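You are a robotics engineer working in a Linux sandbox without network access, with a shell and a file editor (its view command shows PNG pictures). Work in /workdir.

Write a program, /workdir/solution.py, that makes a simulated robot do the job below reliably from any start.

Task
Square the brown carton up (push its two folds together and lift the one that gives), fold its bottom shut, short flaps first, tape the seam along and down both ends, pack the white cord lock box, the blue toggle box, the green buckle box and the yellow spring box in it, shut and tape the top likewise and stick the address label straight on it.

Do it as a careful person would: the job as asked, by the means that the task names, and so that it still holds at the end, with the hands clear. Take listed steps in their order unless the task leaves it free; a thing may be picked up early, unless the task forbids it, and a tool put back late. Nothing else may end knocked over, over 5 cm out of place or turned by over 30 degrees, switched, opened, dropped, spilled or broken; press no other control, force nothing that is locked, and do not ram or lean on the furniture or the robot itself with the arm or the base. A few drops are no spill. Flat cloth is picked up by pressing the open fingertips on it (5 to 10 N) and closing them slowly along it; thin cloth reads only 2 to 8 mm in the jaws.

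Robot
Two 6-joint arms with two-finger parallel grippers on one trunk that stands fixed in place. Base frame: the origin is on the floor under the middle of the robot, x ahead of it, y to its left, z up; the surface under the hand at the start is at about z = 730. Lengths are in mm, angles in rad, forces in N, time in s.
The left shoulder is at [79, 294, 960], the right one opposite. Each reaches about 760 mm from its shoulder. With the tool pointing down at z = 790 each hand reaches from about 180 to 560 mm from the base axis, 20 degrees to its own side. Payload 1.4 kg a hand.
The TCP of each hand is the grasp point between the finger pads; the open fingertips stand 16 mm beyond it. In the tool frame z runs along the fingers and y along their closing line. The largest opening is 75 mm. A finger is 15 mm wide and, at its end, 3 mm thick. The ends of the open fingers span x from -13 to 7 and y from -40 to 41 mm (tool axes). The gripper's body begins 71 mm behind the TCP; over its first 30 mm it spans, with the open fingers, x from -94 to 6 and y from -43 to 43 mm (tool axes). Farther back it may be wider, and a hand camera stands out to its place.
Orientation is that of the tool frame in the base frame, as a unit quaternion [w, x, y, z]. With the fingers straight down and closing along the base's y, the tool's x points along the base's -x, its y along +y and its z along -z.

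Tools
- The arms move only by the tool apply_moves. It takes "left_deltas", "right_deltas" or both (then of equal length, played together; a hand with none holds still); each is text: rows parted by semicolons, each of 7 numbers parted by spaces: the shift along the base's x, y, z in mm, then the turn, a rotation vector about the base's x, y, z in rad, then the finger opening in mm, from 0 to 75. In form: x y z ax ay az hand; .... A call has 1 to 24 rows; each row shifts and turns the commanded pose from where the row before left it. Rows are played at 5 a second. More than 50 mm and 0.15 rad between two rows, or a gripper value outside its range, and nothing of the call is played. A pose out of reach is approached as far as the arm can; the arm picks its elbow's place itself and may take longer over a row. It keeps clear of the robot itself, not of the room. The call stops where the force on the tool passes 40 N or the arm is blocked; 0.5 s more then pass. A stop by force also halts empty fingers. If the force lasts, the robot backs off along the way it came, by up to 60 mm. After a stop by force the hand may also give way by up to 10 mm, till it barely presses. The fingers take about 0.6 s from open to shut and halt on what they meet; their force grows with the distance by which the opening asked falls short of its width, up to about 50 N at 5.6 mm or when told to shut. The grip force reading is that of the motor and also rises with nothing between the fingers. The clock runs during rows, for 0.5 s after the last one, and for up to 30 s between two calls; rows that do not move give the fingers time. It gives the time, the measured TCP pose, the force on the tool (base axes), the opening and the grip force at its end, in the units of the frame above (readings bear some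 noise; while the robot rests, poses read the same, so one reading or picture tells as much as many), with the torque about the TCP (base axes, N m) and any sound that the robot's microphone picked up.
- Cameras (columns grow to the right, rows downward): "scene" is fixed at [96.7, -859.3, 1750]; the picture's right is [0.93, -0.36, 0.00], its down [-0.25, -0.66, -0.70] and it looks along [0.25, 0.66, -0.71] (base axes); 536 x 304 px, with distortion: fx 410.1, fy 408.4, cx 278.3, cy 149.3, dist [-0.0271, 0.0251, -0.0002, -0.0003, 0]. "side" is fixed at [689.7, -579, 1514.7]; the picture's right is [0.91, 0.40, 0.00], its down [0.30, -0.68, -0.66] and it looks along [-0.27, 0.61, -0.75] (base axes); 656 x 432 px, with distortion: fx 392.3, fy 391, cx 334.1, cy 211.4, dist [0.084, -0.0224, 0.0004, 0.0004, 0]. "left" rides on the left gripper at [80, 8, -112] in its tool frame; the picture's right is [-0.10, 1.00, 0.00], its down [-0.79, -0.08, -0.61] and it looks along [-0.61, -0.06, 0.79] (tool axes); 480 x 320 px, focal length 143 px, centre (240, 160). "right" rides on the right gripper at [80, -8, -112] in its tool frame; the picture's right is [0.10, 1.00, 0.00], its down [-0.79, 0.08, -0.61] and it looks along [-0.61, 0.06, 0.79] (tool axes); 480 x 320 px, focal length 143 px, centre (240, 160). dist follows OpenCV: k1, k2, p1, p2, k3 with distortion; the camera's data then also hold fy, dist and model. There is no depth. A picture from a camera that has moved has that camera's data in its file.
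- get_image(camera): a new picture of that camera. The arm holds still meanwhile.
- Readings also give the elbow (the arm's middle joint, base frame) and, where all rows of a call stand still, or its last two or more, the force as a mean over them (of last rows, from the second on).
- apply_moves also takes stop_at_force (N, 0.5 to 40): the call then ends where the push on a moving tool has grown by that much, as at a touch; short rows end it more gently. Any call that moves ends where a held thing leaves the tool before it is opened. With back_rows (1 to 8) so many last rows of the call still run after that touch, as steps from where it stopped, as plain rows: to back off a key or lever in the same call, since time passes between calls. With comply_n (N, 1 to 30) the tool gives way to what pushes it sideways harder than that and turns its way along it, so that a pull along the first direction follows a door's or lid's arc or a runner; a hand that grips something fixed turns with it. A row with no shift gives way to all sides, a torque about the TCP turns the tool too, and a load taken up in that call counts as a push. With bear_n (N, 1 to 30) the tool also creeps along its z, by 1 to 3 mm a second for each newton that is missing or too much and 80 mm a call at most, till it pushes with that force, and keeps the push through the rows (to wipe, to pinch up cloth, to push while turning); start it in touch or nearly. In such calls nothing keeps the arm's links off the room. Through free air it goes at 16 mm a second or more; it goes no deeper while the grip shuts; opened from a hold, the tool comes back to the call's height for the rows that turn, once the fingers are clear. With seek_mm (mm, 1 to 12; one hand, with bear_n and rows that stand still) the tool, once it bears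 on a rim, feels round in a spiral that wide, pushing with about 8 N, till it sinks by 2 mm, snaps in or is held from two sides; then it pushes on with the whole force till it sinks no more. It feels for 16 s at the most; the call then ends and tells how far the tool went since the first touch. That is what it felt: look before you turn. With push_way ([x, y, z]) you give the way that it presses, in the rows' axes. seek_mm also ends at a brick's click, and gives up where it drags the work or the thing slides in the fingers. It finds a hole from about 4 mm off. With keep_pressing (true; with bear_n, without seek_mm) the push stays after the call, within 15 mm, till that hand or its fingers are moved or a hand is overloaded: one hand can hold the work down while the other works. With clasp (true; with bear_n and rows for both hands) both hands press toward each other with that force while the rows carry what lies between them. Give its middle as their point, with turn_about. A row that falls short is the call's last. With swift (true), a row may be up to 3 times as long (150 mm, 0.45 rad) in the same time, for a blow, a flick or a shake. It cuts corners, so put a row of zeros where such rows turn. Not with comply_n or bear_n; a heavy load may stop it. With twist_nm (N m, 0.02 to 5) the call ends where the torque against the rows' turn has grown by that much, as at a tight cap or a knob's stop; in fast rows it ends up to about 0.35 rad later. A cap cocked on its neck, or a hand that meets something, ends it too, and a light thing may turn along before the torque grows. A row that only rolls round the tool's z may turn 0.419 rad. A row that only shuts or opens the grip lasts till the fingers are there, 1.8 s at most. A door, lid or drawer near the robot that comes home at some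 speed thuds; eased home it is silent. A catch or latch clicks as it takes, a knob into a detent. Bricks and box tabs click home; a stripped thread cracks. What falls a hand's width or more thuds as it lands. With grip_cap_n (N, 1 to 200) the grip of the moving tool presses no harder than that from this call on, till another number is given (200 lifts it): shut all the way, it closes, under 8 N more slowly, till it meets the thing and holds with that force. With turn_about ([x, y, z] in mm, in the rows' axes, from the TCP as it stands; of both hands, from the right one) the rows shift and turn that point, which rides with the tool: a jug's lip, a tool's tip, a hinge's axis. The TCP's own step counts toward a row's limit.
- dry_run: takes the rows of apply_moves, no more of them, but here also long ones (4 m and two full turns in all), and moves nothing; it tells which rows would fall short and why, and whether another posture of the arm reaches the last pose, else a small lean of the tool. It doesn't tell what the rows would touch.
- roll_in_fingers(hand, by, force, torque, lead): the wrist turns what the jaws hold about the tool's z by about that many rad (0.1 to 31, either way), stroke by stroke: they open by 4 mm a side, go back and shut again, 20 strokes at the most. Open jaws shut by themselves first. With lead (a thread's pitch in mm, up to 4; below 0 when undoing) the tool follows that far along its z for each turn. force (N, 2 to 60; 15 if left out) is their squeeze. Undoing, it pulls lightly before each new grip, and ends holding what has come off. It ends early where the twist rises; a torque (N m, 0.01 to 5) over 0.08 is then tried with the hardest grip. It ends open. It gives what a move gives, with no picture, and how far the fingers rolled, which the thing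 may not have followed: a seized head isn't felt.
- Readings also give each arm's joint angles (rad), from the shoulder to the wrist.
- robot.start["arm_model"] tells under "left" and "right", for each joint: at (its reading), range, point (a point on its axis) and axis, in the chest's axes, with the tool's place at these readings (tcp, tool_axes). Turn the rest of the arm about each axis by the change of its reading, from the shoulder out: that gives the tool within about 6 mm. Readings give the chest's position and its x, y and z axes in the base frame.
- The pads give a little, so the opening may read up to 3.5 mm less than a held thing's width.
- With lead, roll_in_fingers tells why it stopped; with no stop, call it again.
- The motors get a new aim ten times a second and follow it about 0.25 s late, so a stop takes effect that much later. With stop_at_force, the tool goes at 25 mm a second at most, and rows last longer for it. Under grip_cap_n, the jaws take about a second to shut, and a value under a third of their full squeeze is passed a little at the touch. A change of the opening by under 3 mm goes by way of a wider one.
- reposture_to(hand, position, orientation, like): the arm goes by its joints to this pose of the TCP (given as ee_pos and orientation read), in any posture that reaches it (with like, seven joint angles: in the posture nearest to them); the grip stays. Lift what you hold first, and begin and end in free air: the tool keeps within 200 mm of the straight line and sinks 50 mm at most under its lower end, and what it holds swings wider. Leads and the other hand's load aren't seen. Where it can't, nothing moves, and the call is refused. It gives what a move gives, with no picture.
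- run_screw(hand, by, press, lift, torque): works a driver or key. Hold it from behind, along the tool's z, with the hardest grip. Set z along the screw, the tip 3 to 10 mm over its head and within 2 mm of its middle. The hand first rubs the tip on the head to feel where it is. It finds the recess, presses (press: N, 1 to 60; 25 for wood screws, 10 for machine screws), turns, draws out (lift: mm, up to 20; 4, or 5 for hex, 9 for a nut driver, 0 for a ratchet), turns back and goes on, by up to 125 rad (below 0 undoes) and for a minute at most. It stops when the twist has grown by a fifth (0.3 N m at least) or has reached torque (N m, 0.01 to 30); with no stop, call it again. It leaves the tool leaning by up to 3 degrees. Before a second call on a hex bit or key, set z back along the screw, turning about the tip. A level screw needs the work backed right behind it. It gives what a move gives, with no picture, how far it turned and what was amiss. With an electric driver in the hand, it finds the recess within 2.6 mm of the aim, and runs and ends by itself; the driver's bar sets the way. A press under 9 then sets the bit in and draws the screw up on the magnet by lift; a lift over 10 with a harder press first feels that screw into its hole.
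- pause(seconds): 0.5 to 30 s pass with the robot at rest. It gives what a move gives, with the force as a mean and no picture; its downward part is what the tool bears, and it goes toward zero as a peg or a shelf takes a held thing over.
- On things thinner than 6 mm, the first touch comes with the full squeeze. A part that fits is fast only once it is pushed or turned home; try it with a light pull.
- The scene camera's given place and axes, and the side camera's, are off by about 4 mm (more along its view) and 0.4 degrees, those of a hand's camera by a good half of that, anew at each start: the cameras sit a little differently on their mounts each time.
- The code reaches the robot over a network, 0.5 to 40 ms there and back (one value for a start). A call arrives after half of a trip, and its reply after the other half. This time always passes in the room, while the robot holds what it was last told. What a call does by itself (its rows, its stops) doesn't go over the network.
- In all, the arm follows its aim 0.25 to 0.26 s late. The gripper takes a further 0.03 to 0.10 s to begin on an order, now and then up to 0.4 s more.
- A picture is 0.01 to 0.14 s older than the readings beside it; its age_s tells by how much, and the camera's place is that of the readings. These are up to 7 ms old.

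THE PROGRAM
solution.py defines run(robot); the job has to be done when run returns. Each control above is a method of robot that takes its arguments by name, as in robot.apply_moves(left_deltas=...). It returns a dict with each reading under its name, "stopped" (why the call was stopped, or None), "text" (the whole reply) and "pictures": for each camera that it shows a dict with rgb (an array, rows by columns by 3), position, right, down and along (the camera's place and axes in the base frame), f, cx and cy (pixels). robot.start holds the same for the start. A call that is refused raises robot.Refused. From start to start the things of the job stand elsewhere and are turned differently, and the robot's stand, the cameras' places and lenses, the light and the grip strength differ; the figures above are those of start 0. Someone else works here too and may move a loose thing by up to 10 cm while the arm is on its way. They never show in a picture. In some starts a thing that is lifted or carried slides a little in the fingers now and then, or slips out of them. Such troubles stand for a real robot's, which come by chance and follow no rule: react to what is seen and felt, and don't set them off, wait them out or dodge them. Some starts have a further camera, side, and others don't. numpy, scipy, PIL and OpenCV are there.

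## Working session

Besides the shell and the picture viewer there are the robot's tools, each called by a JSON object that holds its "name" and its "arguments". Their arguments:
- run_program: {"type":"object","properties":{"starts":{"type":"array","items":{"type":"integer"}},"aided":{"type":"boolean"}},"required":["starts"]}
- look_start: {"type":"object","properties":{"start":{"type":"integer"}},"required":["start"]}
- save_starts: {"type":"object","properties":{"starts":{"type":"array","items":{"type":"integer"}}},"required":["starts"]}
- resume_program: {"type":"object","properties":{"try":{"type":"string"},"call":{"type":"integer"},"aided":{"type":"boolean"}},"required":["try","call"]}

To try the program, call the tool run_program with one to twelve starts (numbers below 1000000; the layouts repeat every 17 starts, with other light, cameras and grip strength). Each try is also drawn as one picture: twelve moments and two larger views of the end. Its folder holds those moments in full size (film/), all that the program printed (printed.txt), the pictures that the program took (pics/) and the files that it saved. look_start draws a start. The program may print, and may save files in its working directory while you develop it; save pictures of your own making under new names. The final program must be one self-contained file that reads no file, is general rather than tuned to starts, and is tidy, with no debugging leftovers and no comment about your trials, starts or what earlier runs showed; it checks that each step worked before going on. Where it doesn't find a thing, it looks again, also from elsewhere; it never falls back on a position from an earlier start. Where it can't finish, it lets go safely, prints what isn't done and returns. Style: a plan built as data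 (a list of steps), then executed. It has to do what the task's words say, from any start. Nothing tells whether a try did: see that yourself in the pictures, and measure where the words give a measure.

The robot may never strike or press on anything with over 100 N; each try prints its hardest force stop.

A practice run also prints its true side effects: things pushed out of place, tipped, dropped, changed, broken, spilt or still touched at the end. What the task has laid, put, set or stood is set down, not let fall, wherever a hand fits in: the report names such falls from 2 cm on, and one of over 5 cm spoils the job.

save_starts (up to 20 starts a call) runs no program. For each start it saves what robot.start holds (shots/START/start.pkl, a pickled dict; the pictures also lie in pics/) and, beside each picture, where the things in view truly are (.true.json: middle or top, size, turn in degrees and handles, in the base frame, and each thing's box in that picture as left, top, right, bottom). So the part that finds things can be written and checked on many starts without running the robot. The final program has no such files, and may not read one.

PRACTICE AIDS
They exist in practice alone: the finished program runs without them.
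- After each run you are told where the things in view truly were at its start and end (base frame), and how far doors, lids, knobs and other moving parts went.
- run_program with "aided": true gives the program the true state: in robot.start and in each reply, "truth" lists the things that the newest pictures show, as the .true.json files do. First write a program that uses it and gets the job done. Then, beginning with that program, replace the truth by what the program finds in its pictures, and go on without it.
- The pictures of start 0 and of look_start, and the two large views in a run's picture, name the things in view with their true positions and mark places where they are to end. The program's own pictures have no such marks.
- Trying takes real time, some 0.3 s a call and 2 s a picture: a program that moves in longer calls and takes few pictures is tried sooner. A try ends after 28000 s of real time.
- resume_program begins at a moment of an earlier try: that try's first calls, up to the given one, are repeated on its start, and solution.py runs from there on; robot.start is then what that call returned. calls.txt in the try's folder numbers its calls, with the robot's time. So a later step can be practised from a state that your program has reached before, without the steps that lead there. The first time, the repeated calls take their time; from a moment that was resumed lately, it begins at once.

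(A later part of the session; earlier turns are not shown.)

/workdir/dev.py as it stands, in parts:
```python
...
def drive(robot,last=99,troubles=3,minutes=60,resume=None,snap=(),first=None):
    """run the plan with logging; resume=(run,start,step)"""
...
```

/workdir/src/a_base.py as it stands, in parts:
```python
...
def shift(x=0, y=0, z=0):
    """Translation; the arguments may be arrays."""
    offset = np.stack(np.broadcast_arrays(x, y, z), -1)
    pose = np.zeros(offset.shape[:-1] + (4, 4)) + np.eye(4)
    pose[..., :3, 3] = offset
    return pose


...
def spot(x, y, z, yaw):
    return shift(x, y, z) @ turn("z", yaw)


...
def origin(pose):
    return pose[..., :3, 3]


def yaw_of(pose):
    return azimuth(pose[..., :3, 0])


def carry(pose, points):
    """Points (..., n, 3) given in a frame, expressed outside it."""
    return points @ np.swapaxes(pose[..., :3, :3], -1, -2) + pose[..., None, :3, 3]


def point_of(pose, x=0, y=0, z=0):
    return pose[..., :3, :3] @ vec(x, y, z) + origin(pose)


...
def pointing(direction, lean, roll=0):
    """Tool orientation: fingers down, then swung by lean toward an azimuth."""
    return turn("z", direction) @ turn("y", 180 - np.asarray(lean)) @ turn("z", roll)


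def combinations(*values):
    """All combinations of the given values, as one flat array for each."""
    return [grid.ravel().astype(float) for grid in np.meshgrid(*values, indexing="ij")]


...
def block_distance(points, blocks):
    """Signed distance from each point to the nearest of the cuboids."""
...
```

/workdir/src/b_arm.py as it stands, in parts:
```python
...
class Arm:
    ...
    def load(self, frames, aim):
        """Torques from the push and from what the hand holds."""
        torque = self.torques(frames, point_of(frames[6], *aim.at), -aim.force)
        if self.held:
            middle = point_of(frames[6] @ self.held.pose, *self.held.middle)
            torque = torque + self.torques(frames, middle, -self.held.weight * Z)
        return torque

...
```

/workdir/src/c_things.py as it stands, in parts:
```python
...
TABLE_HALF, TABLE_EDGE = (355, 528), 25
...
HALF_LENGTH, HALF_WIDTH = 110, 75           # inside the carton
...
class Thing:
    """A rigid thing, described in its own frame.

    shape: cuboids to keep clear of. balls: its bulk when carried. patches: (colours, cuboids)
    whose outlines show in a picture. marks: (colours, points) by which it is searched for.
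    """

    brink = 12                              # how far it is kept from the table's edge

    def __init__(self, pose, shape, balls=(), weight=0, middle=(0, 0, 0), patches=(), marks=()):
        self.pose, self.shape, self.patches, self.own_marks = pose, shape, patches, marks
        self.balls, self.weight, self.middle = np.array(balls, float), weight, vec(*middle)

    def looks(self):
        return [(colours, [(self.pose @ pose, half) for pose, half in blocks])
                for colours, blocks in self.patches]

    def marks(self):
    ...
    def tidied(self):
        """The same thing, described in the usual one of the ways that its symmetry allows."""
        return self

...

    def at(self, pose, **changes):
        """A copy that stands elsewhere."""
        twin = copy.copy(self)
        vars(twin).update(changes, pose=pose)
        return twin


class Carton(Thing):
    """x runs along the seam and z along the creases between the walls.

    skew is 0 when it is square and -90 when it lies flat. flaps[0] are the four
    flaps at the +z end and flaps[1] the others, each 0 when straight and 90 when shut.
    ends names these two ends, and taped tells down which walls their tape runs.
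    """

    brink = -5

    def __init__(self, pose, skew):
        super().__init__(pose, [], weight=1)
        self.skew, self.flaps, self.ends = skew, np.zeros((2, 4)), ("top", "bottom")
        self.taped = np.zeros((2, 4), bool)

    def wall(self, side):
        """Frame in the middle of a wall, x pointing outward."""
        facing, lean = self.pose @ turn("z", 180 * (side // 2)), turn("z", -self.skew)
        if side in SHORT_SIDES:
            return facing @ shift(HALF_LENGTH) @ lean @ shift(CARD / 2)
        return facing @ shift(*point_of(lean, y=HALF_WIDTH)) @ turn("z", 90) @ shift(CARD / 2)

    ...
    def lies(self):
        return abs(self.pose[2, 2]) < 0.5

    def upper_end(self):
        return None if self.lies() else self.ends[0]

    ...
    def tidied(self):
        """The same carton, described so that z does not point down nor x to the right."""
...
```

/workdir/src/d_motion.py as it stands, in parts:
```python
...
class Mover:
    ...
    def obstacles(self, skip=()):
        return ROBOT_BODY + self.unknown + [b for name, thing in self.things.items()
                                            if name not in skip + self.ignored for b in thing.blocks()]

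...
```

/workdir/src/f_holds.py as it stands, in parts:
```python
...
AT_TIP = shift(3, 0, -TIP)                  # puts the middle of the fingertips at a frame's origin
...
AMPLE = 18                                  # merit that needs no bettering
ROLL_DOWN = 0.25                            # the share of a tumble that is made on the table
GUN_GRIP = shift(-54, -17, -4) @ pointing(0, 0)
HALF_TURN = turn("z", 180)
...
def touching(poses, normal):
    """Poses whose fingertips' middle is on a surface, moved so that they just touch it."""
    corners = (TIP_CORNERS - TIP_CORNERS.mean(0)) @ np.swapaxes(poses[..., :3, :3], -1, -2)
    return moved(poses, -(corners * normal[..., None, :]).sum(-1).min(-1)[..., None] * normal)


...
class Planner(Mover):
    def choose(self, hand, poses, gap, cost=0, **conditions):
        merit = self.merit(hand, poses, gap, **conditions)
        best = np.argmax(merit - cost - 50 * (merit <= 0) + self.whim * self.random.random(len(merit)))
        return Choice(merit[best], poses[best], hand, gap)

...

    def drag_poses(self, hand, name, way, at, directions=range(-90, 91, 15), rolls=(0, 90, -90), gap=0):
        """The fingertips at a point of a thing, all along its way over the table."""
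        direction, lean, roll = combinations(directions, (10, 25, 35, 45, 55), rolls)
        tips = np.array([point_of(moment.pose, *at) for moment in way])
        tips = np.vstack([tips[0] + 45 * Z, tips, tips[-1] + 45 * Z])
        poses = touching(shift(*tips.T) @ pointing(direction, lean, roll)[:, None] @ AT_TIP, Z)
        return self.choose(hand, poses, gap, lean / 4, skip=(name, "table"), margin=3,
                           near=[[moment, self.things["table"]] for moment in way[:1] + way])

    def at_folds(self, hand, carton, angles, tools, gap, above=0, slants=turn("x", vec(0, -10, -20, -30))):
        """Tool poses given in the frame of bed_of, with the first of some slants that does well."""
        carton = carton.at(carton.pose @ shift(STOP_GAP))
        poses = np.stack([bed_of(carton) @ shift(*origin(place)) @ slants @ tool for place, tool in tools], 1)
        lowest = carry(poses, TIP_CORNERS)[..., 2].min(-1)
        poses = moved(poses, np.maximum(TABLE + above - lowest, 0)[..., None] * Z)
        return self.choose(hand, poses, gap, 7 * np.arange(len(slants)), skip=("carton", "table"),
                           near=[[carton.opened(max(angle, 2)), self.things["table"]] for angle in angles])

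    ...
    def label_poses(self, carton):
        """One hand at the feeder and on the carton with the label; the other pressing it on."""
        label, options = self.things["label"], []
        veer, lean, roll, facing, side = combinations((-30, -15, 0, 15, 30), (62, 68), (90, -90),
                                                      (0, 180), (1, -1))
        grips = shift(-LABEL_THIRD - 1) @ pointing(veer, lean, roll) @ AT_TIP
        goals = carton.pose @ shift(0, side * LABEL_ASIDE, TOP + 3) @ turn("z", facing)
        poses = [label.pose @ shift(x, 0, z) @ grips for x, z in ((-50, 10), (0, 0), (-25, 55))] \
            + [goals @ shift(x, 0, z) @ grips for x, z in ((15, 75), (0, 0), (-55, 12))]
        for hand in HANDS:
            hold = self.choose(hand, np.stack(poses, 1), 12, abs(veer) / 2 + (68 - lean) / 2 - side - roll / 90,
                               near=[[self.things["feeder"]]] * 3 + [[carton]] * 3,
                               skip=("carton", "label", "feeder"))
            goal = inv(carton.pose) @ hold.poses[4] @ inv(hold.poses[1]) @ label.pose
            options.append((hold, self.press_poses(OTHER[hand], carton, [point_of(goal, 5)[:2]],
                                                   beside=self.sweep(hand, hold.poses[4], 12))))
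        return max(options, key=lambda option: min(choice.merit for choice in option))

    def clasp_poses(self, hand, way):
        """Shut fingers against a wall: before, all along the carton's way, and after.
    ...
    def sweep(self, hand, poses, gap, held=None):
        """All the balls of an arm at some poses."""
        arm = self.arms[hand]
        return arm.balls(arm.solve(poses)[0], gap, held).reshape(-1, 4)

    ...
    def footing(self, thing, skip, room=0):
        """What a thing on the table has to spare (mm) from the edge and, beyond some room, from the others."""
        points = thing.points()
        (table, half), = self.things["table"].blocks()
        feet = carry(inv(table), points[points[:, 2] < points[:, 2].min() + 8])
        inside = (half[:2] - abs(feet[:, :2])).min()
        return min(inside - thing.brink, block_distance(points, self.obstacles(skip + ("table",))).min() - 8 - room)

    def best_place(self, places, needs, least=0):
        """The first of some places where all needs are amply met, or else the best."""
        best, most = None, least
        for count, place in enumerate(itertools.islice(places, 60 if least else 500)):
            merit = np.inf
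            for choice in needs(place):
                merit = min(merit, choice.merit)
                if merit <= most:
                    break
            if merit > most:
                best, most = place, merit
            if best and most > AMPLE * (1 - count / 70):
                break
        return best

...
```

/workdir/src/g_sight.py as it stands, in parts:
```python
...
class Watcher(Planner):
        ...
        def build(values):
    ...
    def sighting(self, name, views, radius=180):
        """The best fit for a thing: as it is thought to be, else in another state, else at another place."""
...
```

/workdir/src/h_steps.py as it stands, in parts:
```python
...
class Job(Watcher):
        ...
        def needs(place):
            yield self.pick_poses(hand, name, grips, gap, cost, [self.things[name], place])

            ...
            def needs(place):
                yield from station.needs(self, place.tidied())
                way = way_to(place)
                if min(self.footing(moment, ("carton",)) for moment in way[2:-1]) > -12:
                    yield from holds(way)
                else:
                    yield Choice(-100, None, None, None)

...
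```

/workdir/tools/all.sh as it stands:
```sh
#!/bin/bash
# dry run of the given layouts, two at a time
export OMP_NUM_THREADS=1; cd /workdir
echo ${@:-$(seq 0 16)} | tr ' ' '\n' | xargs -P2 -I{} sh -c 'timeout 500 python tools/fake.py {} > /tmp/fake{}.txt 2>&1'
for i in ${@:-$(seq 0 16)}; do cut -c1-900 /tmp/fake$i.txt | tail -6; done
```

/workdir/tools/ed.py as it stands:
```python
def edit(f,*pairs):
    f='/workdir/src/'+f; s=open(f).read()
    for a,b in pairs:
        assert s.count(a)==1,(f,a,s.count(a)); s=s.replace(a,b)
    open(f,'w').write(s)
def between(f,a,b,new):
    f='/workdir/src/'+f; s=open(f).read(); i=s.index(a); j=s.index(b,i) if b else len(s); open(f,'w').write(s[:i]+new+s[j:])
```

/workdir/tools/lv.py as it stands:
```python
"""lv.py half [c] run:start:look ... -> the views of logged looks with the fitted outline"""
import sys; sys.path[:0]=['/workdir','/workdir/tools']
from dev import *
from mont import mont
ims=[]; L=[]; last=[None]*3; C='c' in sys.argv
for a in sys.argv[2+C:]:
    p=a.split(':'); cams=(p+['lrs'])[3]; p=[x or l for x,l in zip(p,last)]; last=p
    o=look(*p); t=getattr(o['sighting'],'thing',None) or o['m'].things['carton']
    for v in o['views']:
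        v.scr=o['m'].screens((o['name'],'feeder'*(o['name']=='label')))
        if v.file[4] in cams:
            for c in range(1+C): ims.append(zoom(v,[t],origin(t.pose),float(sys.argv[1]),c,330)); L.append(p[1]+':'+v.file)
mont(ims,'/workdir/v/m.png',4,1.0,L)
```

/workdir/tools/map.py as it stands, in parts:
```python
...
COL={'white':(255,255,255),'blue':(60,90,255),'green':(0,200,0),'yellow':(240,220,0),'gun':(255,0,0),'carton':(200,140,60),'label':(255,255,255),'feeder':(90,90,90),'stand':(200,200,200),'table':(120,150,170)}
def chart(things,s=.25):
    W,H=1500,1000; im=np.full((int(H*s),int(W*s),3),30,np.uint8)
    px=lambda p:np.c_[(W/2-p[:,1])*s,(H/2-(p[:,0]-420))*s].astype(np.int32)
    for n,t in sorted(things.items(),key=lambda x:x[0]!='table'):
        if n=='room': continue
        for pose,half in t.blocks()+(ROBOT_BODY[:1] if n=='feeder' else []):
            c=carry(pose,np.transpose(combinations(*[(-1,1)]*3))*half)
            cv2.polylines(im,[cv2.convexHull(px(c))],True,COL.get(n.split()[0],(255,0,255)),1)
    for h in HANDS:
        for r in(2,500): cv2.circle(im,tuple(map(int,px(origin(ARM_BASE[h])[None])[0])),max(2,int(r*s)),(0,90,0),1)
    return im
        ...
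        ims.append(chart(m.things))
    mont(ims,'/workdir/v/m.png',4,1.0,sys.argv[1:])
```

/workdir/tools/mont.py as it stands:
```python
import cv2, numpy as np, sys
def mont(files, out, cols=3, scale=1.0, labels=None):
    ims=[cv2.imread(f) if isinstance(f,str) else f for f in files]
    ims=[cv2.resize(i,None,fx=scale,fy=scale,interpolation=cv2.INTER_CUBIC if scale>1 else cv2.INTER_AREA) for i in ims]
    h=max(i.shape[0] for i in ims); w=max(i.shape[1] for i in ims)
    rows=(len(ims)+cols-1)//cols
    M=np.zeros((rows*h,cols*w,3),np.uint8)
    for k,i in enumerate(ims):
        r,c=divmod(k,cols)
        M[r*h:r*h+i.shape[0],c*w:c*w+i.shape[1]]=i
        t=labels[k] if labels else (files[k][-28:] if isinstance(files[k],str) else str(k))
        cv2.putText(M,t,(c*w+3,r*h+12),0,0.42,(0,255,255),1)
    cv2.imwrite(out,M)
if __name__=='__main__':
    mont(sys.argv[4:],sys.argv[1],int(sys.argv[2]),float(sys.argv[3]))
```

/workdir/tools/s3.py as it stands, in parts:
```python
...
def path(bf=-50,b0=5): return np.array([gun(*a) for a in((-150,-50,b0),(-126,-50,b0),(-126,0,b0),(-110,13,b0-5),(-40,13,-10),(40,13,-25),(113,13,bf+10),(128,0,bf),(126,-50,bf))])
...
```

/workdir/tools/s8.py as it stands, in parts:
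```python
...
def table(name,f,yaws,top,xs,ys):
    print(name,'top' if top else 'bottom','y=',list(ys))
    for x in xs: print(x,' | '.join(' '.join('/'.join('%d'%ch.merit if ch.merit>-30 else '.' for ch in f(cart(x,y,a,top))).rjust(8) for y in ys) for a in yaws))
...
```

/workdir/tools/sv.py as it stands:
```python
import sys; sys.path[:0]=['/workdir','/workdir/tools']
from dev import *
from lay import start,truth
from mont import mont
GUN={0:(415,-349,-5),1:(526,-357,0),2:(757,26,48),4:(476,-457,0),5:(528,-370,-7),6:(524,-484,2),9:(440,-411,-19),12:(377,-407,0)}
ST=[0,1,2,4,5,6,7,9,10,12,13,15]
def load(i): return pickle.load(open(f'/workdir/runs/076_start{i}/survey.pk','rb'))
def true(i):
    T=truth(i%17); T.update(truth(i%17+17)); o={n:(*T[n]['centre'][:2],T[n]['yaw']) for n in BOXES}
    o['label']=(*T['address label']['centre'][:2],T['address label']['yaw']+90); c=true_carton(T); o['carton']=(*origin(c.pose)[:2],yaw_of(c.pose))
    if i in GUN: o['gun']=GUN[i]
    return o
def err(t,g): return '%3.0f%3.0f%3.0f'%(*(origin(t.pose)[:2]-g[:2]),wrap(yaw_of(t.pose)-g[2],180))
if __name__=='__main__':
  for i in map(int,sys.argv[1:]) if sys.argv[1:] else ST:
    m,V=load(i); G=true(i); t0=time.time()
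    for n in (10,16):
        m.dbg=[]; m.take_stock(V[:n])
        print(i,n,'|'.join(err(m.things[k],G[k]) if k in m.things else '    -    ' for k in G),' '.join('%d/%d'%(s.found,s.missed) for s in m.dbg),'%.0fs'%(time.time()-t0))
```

View /workdir/v/m.png

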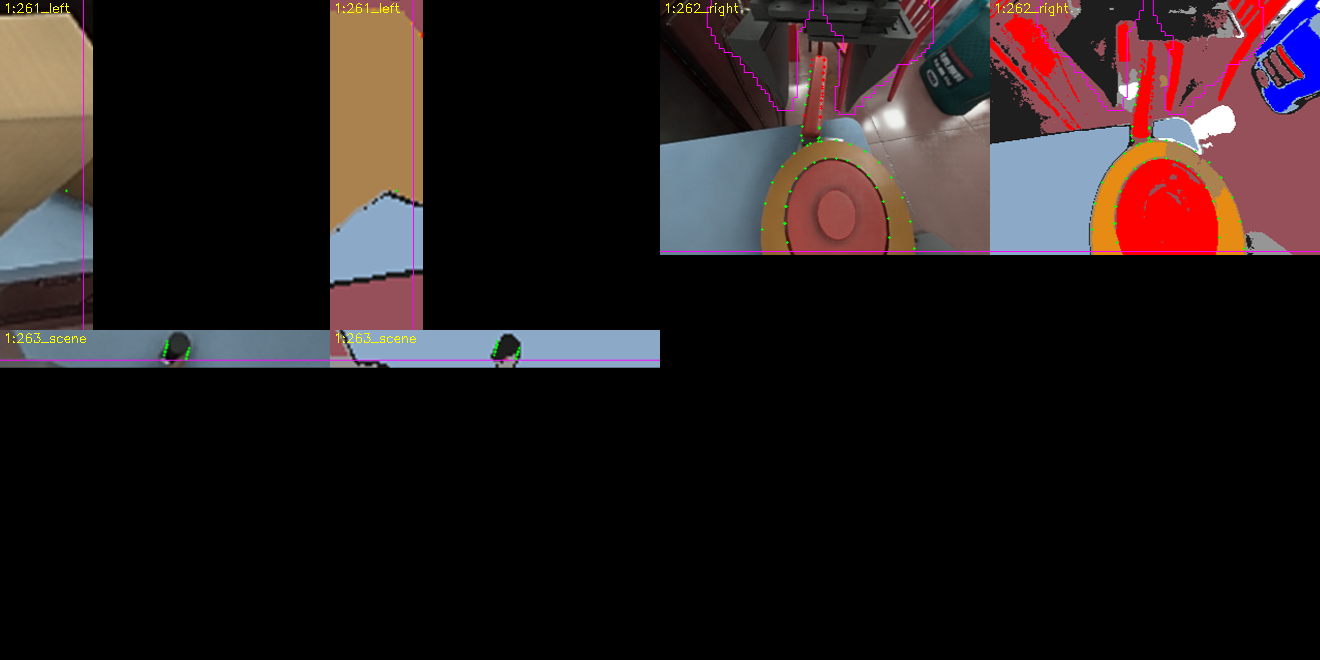

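```bash
cd /workdir && export OMP_NUM_THREADS=1 && cat /tmp/o1; python - <<'E'
import sys; sys.path.insert(0,'tools')
from ed import *
edit('f_holds.py',('points[:, 2].min() + 8]','points[:, 2].min() + 15]'))
s=open('tools/lv.py').read()
s=s.replace("C='c' in sys.argv","C='c' in sys.argv; RE='r' in sys.argv").replace("sys.argv[2+C:]","sys.argv[2+C+RE:]")
s=s.replace("    for v in o['views']:\n","""    if RE:
        m=o['m']; n=o['name']
        if n in SMALL_THINGS: m.things[n]=SMALL_THINGS[n].at(m.things[n].pose)
        x=m.sighting(n,o['views']); t=x.thing; print(a,x[1:])
    for v in o['views']:
""")
open('tools/lv.py','w').write(s)
E
python tools/reg.py gun 77:1 77:7; python tools/lv.py 190 r 77:1:228gunc:rs ::236guns:rs ::241gunc:rs 77:7:246guns:rs
```

```text
77:1 gauge [6. 3. 0.] 19 looks, clear 10 was 16
   228gunc 56/8 d1.0 (was 59/18) [ 5. -1. -0.] 0.5 fl 0
   241gunc 48/8 d1.1 (was 54/15) [ 6. -2. -0.] 0.6 fl 0
   263gunc 39/17 d1.0 (was 81/23) [-19.   2.  -0.] -34.2 fl 0
   312gunc 52/29 d0.7 (was 78/15) [ 2. -5. -0.] 0.5 fl 0
   325gunc 12/17 d9.6 (was 42/3) [nan nan nan] nan fl 0
   340guns 0/17 d59.4 (was 20/0) [nan nan nan] nan fl 0
   346guns 53/45 d1.3 (was 72/41) [ 4. -7. -0.] 1.1 fl 0
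   351guns 48/6 d1.4 (was 58/7) [ 3. -5. -0.] -0.5 fl 0
   356gunc 49/30 d0.7 (was 77/17) [ 2. -6. -0.] 0.3 fl 0
   364guns 99/45 d1.2 (was 134/46) [ 0. -3. -0.] -0.9 fl 0
   369gunc 65/45 d0.7 (was 89/37) [ 3. -6. -0.] 0.1 fl 0
77:7 gauge [-4.  2.  0.] 7 looks, clear 7 was 6
   267guns 85/30 d0.9 (was 121/17) [-4. -2. -0.] 0.3 fl 0
   273gunc 109/29 d0.6 (was 132/20) [-3. -3. -0.] -0.4 fl 0
77:1:228gunc:rs (56, 8, np.float64(1.03906982205701))
::236guns:rs (104, 12, np.float64(0.9032473954978408))
::241gunc:rs (48, 8, np.float64(1.0657084422585956))
77:7:246guns:rs (65, 10, np.float64(1.1144055550765326))
```

View /workdir/v/m.png

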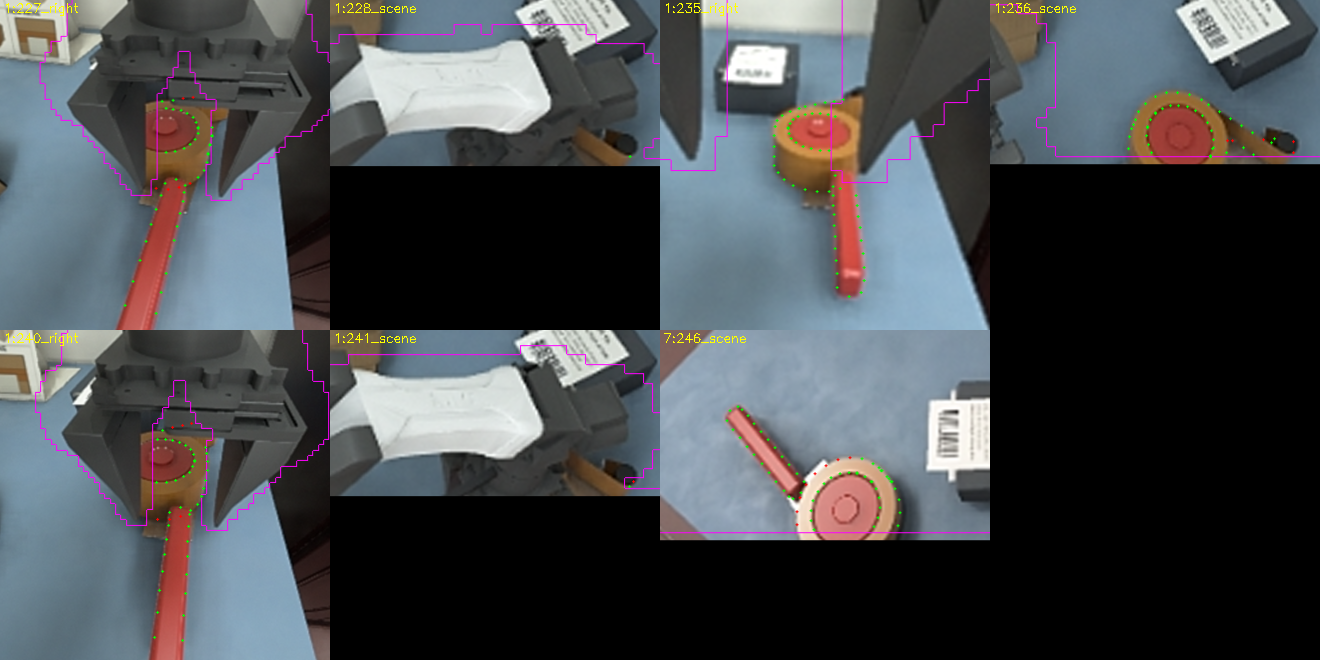

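```bash
cd /workdir && export OMP_NUM_THREADS=1 && cat /tmp/o1; sed -i 's/def chart(things,s=.25)/def chart(things,s=float(os.environ.get("S",.25)))/' tools/map.py; sed -i "s#'/workdir/v/m.png',4,#'/workdir/v/m.png',min(len(ims),int(1.01/float(os.environ.get('S',.25)))),#" tools/map.py; S=.45 python tools/map.py 2 15
```

```text
(no output)
```

View /workdir/v/m.png

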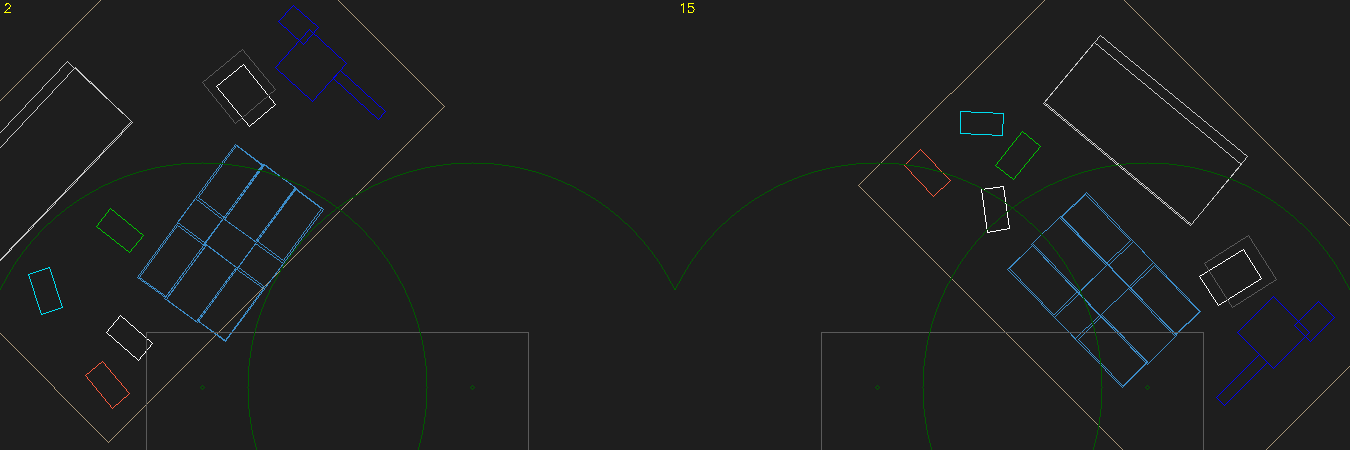

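```bash
cd /workdir && export OMP_NUM_THREADS=1 && cat /tmp/o1; python - <<'E'
import sys; sys.path.insert(0,'tools')
from ed import *
edit('c_things.py',('''    brink = 12                              # how far it is kept from the table's edge

''',''),('''    brink = -5

''',''),
('''    def at(self, pose, **changes):''','''    def feet(self):
        """The points that have to be over the table."""
        points = self.points()
        return points[points[:, 2] < points[:, 2].min() + 15]

    def at(self, pose, **changes):'''),
('''    def upper_end(self):''','''    def feet(self):
        feet = super().feet()
        if self.lies():
            return np.vstack([(feet + feet.mean(0)) / 2, point_of(self.wall(3), y=HALF_LENGTH + 10)])
        return 0.8 * feet + 0.2 * feet.mean(0)

    def upper_end(self):'''))
between('f_holds.py','        points = thing.points()\n        (table','    def best_place','''        inside = (TABLE_HALF - abs(carry(inv(self.things["table"].pose), thing.feet())[:, :2])).min()
        return min(inside - BRINK, block_distance(thing.points(), self.obstacles(skip + ("table",))).min() - 8 - room)

''')
edit('f_holds.py',('GUN_GRIP = shift','BRINK = 12                                  # things are kept this far from the table\'s edge\nGUN_GRIP = shift'))
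E
tools/all.sh 2 15
```

```text
LAYOUT 2: [0] drag-car>480,90/128 drag-car>450,134/121 drag-car>449,135/117 drag-car>449,135/115open the flat carton: the carton does not get to its place
 drag-car>509,89/114 drag-car>510,89/114 drag-car>510,90/114 drag-car>510,90/114open the flat carton: the carton does not get to its place
FAILED 1
 cpu 140 sim 152
LAYOUT 15: [0]open the flat carton: no place to work on the carton
open the flat carton: no place to work on the carton
FAILED 1
 cpu 131 sim 17
```

```bash
cd /workdir && export OMP_NUM_THREADS=1 && cat /tmp/o1; cat > tools/mm.py <<'E'
"""mm.py layout_step STATION yaws [x0 x1 y0 y1]: merit map (loose things ignored); letters: e edge, o obstacle"""
import sys; sys.path[:0]=['/workdir','/workdir/tools']
from fake import *
m=pickle.load(open('/tmp/f%s.pk'%sys.argv[1],'rb')); st=getattr(S,sys.argv[2]); m.ignored=LOOSE
x0,x1,y0,y1=map(int,sys.argv[4:8]); c=m.things['carton']
level=inv(spot(*origin(c.pose)[:2],0,yaw_of(c.pose)))@c.pose
for yaw in map(int,sys.argv[3].split(',')):
    print('yaw',yaw,'y:',list(range(y1,y0-1,-45)))
    for x in range(x1,x0-1,-30):
        row=[]
        for y in range(y1,y0-1,-45):
            p=c.at(spot(x,y,0,yaw)@level)
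            e=(TABLE_HALF-abs(carry(inv(m.things['table'].pose),p.feet())[:,:2])).min()-BRINK; f=m.footing(p,('carton',),4)
            if f<-30: row.append('-'); continue
            row.append(('e' if e<0 else 'o' if f<0 else '')+','.join('%d'%max(ch.merit,-99) if ch.merit>-90 else 'X' for ch in st.needs(m,p.tidied())))
        print(x,' | '.join(row))
E
python tools/mm.py 2_1 SQUARING 100,115,130 360 510 0 180; python tools/mm.py 15_1 SQUARING 60,75,90 330 450 -135 45
```

```text
LAYOUT 10: [0] whi>440,420/0 drag-car>509,-135/90 >470,-50/85 {3: 23s} >470,-4/100 [5] gun>480,-389/75 >520,0/44 >510,0/-50 [10] >455,-20/89 >515,25/90 {10: 11s} >470,105/90 drag-gre>643,246/-97 gre>440,419/0 [15] yel>440,420/0 [20] >520,0/52 >510,0/-50 {20: 51s} gun>563,-418/-3 cpu 124 sim 1047
LAYOUT 14: [0] drag-car>510,-89/89 >470,-50/85 {3: 23s} >470,-4/100 [5] gun>480,-434/55 >520,0/51 >510,0/-50 [10] >455,-20/89 >515,25/90 {10: 11s} whi>440,329/0 >470,105/90 blu>439,330/0 [15] yel>440,420/0 [20] >520,0/52 >510,0/-49 {20: 53s} gun>591,-356/-8 cpu 133 sim 1041
yaw 100 y: [180, 135, 90, 45, 0]
510 X,30,29,X | X,30,24,X | eX,30,30,X | - | -
480 X,30,24,X | X,30,30,X | e3,30,30,X | - | -
450 X,30,30,X | eX,30,30,X | - | - | -
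420 eX,30,30,X | - | - | - | -
390 eX,30,30,X | - | - | - | -
360 - | - | - | - | -
yaw 115 y: [180, 135, 90, 45, 0]
510 X,30,30,X | X,30,30,X | X,30,30,X | e10,30,30,2 | -
480 X,30,30,X | X,30,30,X | e6,30,30,0 | - | -
450 X,30,30,X | eX,30,30,X | - | - | -
420 X,14,5,X | e10,14,5,0 | - | - | -
390 eX,-15,-24,X | - | - | - | -
360 - | - | - | - | -
yaw 130 y: [180, 135, 90, 45, 0]
510 X,30,30,X | X,30,30,X | X,30,30,X | e5,30,30,X | -
480 X,30,12,X | X,30,12,X | 5,30,12,X | e21,29,12,X | -
450 X,8,-17,X | X,8,-17,X | e18,8,-17,2 | - | -
420 X,-10,-30,X | e11,-21,-30,2 | - | - | -
390 1,-51,-44,X | e22,X,-44,2 | - | - | -
360 e10,-54,-44,-3 | - | - | - | -
yaw 60 y: [45, 0, -45, -90, -135]
450 0,X,X,X | 22,-54,X,2 | 27,-17,X,7 | 25,-6,X,10 | o29,-6,X,19
420 1,-70,X,X | 9,-33,-76,5 | 22,-9,-40,12 | 26,17,-3,19 | 24,12,10,19
390 -3,-49,X,-31 | 7,-11,-59,7 | 15,12,-23,7 | 15,30,18,7 | 15,29,28,7
360 -14,-28,-75,-5 | -14,-3,-41,-5 | -14,25,2,-5 | -14,30,28,-5 | -14,27,26,-5
330 e-44,-7,-57,-7 | -44,17,-22,-7 | -44,30,10,-7 | -44,30,27,-7 | -44,30,24,-7
yaw 75 y: [45, 0, -45, -90, -135]
450 20,-52,X,0 | 25,-14,-61,7 | 22,3,-23,10 | o29,25,15,9 | o25,28,30,15
420 20,-31,-77,0 | 27,-13,-40,7 | 29,24,-2,10 | o29,30,23,19 | o26,30,30,19
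390 10,-10,-57,1 | 24,8,-19,15 | 28,30,19,19 | 26,30,23,19 | o30,30,29,19
360 e2,-9,-36,2 | 15,29,1,17 | 19,30,28,17 | 19,30,30,17 | 19,30,30,17
330 e-10,11,-15,-3 | -10,30,21,-3 | -10,30,29,-3 | -10,30,30,-3 | -10,30,30,-3
yaw 90 y: [45, 0, -45, -90, -135]
450 25,-6,-40,2 | 27,19,0,9 | o23,30,30,14 | o27,30,30,9 | o4,30,30,2
420 e23,1,-20,8 | 22,30,20,10 | 29,30,30,10 | o29,30,30,16 | o25,30,30,4
390 e27,22,0,4 | 29,30,30,15 | 29,30,27,19 | o29,30,30,19 | o29,30,30,12
360 - | e29,30,25,19 | 27,30,30,19 | 30,30,30,19 | o30,30,30,19
330 - | - | e30,12,30,19 | 30,12,30,19 | 30,12,30,19
```

```bash
cd /workdir && export OMP_NUM_THREADS=1 && python - <<'E'
import sys; sys.path.insert(0,'tools')
from ed import *
between('f_holds.py','    def drag_poses','    def at_folds','''    def drag_poses(self, hand, name, way, at, directions=range(-90, 91, 15), rolls=(0, 90, -90), gap=0, **conditions):
        """The fingertips at a point of a thing, all along its way over the table."""
        direction, lean, roll = combinations(directions, (10, 25, 35, 45, 55), rolls)
        tips = np.array([point_of(moment.pose, *at) for moment in way])
        tips = np.vstack([tips[0] + 45 * Z, tips, tips[-1] + 45 * Z])
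        poses = touching(shift(*tips.T) @ pointing(direction, lean, roll)[:, None] @ AT_TIP, Z)
        return self.choose(hand, poses, gap, lean / 4, skip=(name, "table"), margin=3,
                           near=[[moment, self.things["table"]] for moment in way[:1] + way], **conditions)

    def sliding_poses(self, way):
        """Both hands on the flat carton, as far apart as they can well be."""
        beside = None
        for hand in HANDS:
            options = []
            for along, across in ((130, 0), (130, 80), (130, -80), (60, 90), (60, -90)):
                options.append(self.drag_poses(hand, "carton", way, (-SIGN[hand] * along, 2 * CARD, across), beside=beside))
                if options[-1].merit > AMPLE / 2:
                    break
            choice = max(options, key=operator.attrgetter("merit"))
            yield choice
            beside = self.sweep(hand, choice.poses, 0).reshape(len(choice.poses), -1, 4)

''')
edit('h_steps.py',('''            for hand in HANDS:
                yield (self.drag_poses(hand, "carton", way, (-SIGN[hand] * 130, 2 * CARD, 0)) if flat
                       else self.clasp_poses(hand, way))
''','''            return self.sliding_poses(way) if flat else (self.clasp_poses(hand, way) for hand in HANDS)
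'''))
E
cat > tools/build.py <<'E'
"""concatenate src/*.py into a self-contained solution (default /workdir/solution.py)"""
import glob,re,sys
s=''.join(open(f).read() for f in sorted(glob.glob('/workdir/src/*.py')))
s=re.sub(r'(?m)^ *self\.peek\(.*\n','',s); assert 'peek' not in s
compile(s,'s','exec'); open((sys.argv+['/workdir/solution.py'])[1],'w').write(s); print(s.count('\n'),'lines')
E
tools/all.sh 15 0
```

```text
LAYOUT 0: [0] whi>380,420/0 gre>320,330/-24 drag-car>390,-44/90 >410,-5/100 [5] gun>390,-389/55 >460,0/44 >449,0/-50 [10] >424,-20/89 >425,-20/90 >410,15/75 [15] yel>380,374/0 >440,0/105 [20] >460,0/44 >449,0/-49 gun>421,-348/-5 cpu 30 sim 990
```

```bash
cd /workdir && export OMP_NUM_THREADS=1; ls -la /tmp/f15_*; sed -i 's/python tools\/fake.py/python -u tools\/fake.py/; s/timeout 500/timeout ${T:-200}/' tools/all.sh; S=.33 python tools/map.py $(ls -t /tmp/f15_*.pk | head -3 | sed 's#/tmp/f##; s/.pk//')
```

```text
-rw-r--r-- 1 agent agent  8471 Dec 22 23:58 /tmp/f15_0.pk
-rw-r--r-- 1 agent agent 33764 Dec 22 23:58 /tmp/f15_1.pk
-rw-r--r-- 1 agent agent 34400 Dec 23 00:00 /tmp/f15_10.pk
-rw-r--r-- 1 agent agent 34713 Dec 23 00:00 /tmp/f15_11.pk
-rw-r--r-- 1 agent agent 34713 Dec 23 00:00 /tmp/f15_12.pk
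-rw-r--r-- 1 agent agent 32695 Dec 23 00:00 /tmp/f15_13.pk
-rw-r--r-- 1 agent agent 30667 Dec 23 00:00 /tmp/f15_14.pk
-rw-r--r-- 1 agent agent 28434 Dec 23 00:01 /tmp/f15_15.pk
-rw-r--r-- 1 agent agent 26407 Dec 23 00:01 /tmp/f15_16.pk
-rw-r--r-- 1 agent agent 26408 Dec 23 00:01 /tmp/f15_17.pk
-rw-r--r-- 1 agent agent 26407 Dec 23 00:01 /tmp/f15_18.pk
-rw-r--r-- 1 agent agent 26407 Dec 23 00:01 /tmp/f15_19.pk
-rw-r--r-- 1 agent agent 33974 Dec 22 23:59 /tmp/f15_2.pk
-rw-r--r-- 1 agent agent 26253 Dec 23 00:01 /tmp/f15_20.pk
-rw-r--r-- 1 agent agent 26252 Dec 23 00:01 /tmp/f15_21.pk
-rw-r--r-- 1 agent agent 26252 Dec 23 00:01 /tmp/f15_22.pk
-rw-r--r-- 1 agent agent 33970 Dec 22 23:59 /tmp/f15_3.pk
-rw-r--r-- 1 agent agent 34166 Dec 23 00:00 /tmp/f15_4.pk
-rw-r--r-- 1 agent agent 34166 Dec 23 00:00 /tmp/f15_5.pk
-rw-r--r-- 1 agent agent 34167 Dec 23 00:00 /tmp/f15_6.pk
-rw-r--r-- 1 agent agent 34167 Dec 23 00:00 /tmp/f15_7.pk
-rw-r--r-- 1 agent agent 34401 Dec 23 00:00 /tmp/f15_8.pk
-rw-r--r-- 1 agent agent 34400 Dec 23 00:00 /tmp/f15_9.pk
```

View /workdir/v/m.png

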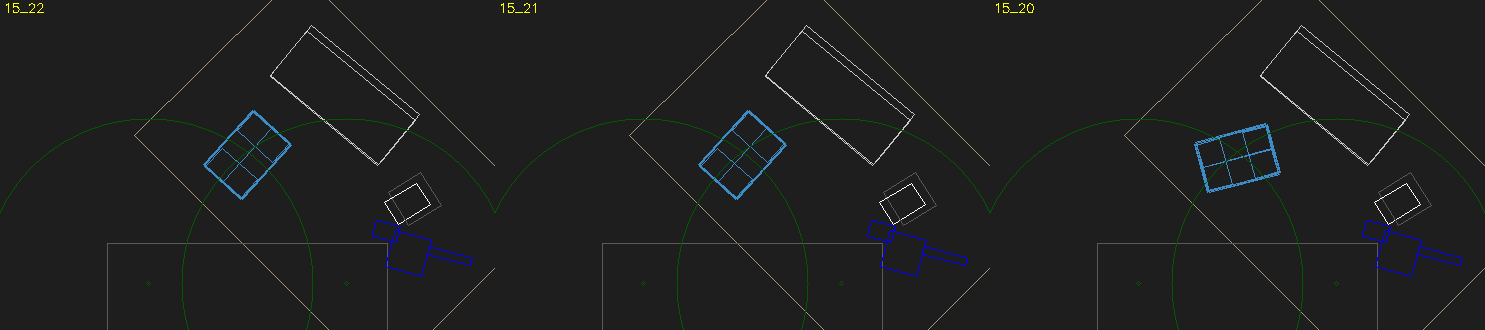

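```bash
cd /workdir && cat > solution.py <<'E'
import os; os.environ['OMP_NUM_THREADS']=os.environ['OPENBLAS_NUM_THREADS']='1'
import sys; sys.path.insert(0,'/workdir')
from dev import *
def run(robot): drive(robot,troubles=5,minutes=48,snap=('opening','over','long held','failed','cut','in'))
E
pkill -f fake.py
```

```text
(no output)
```

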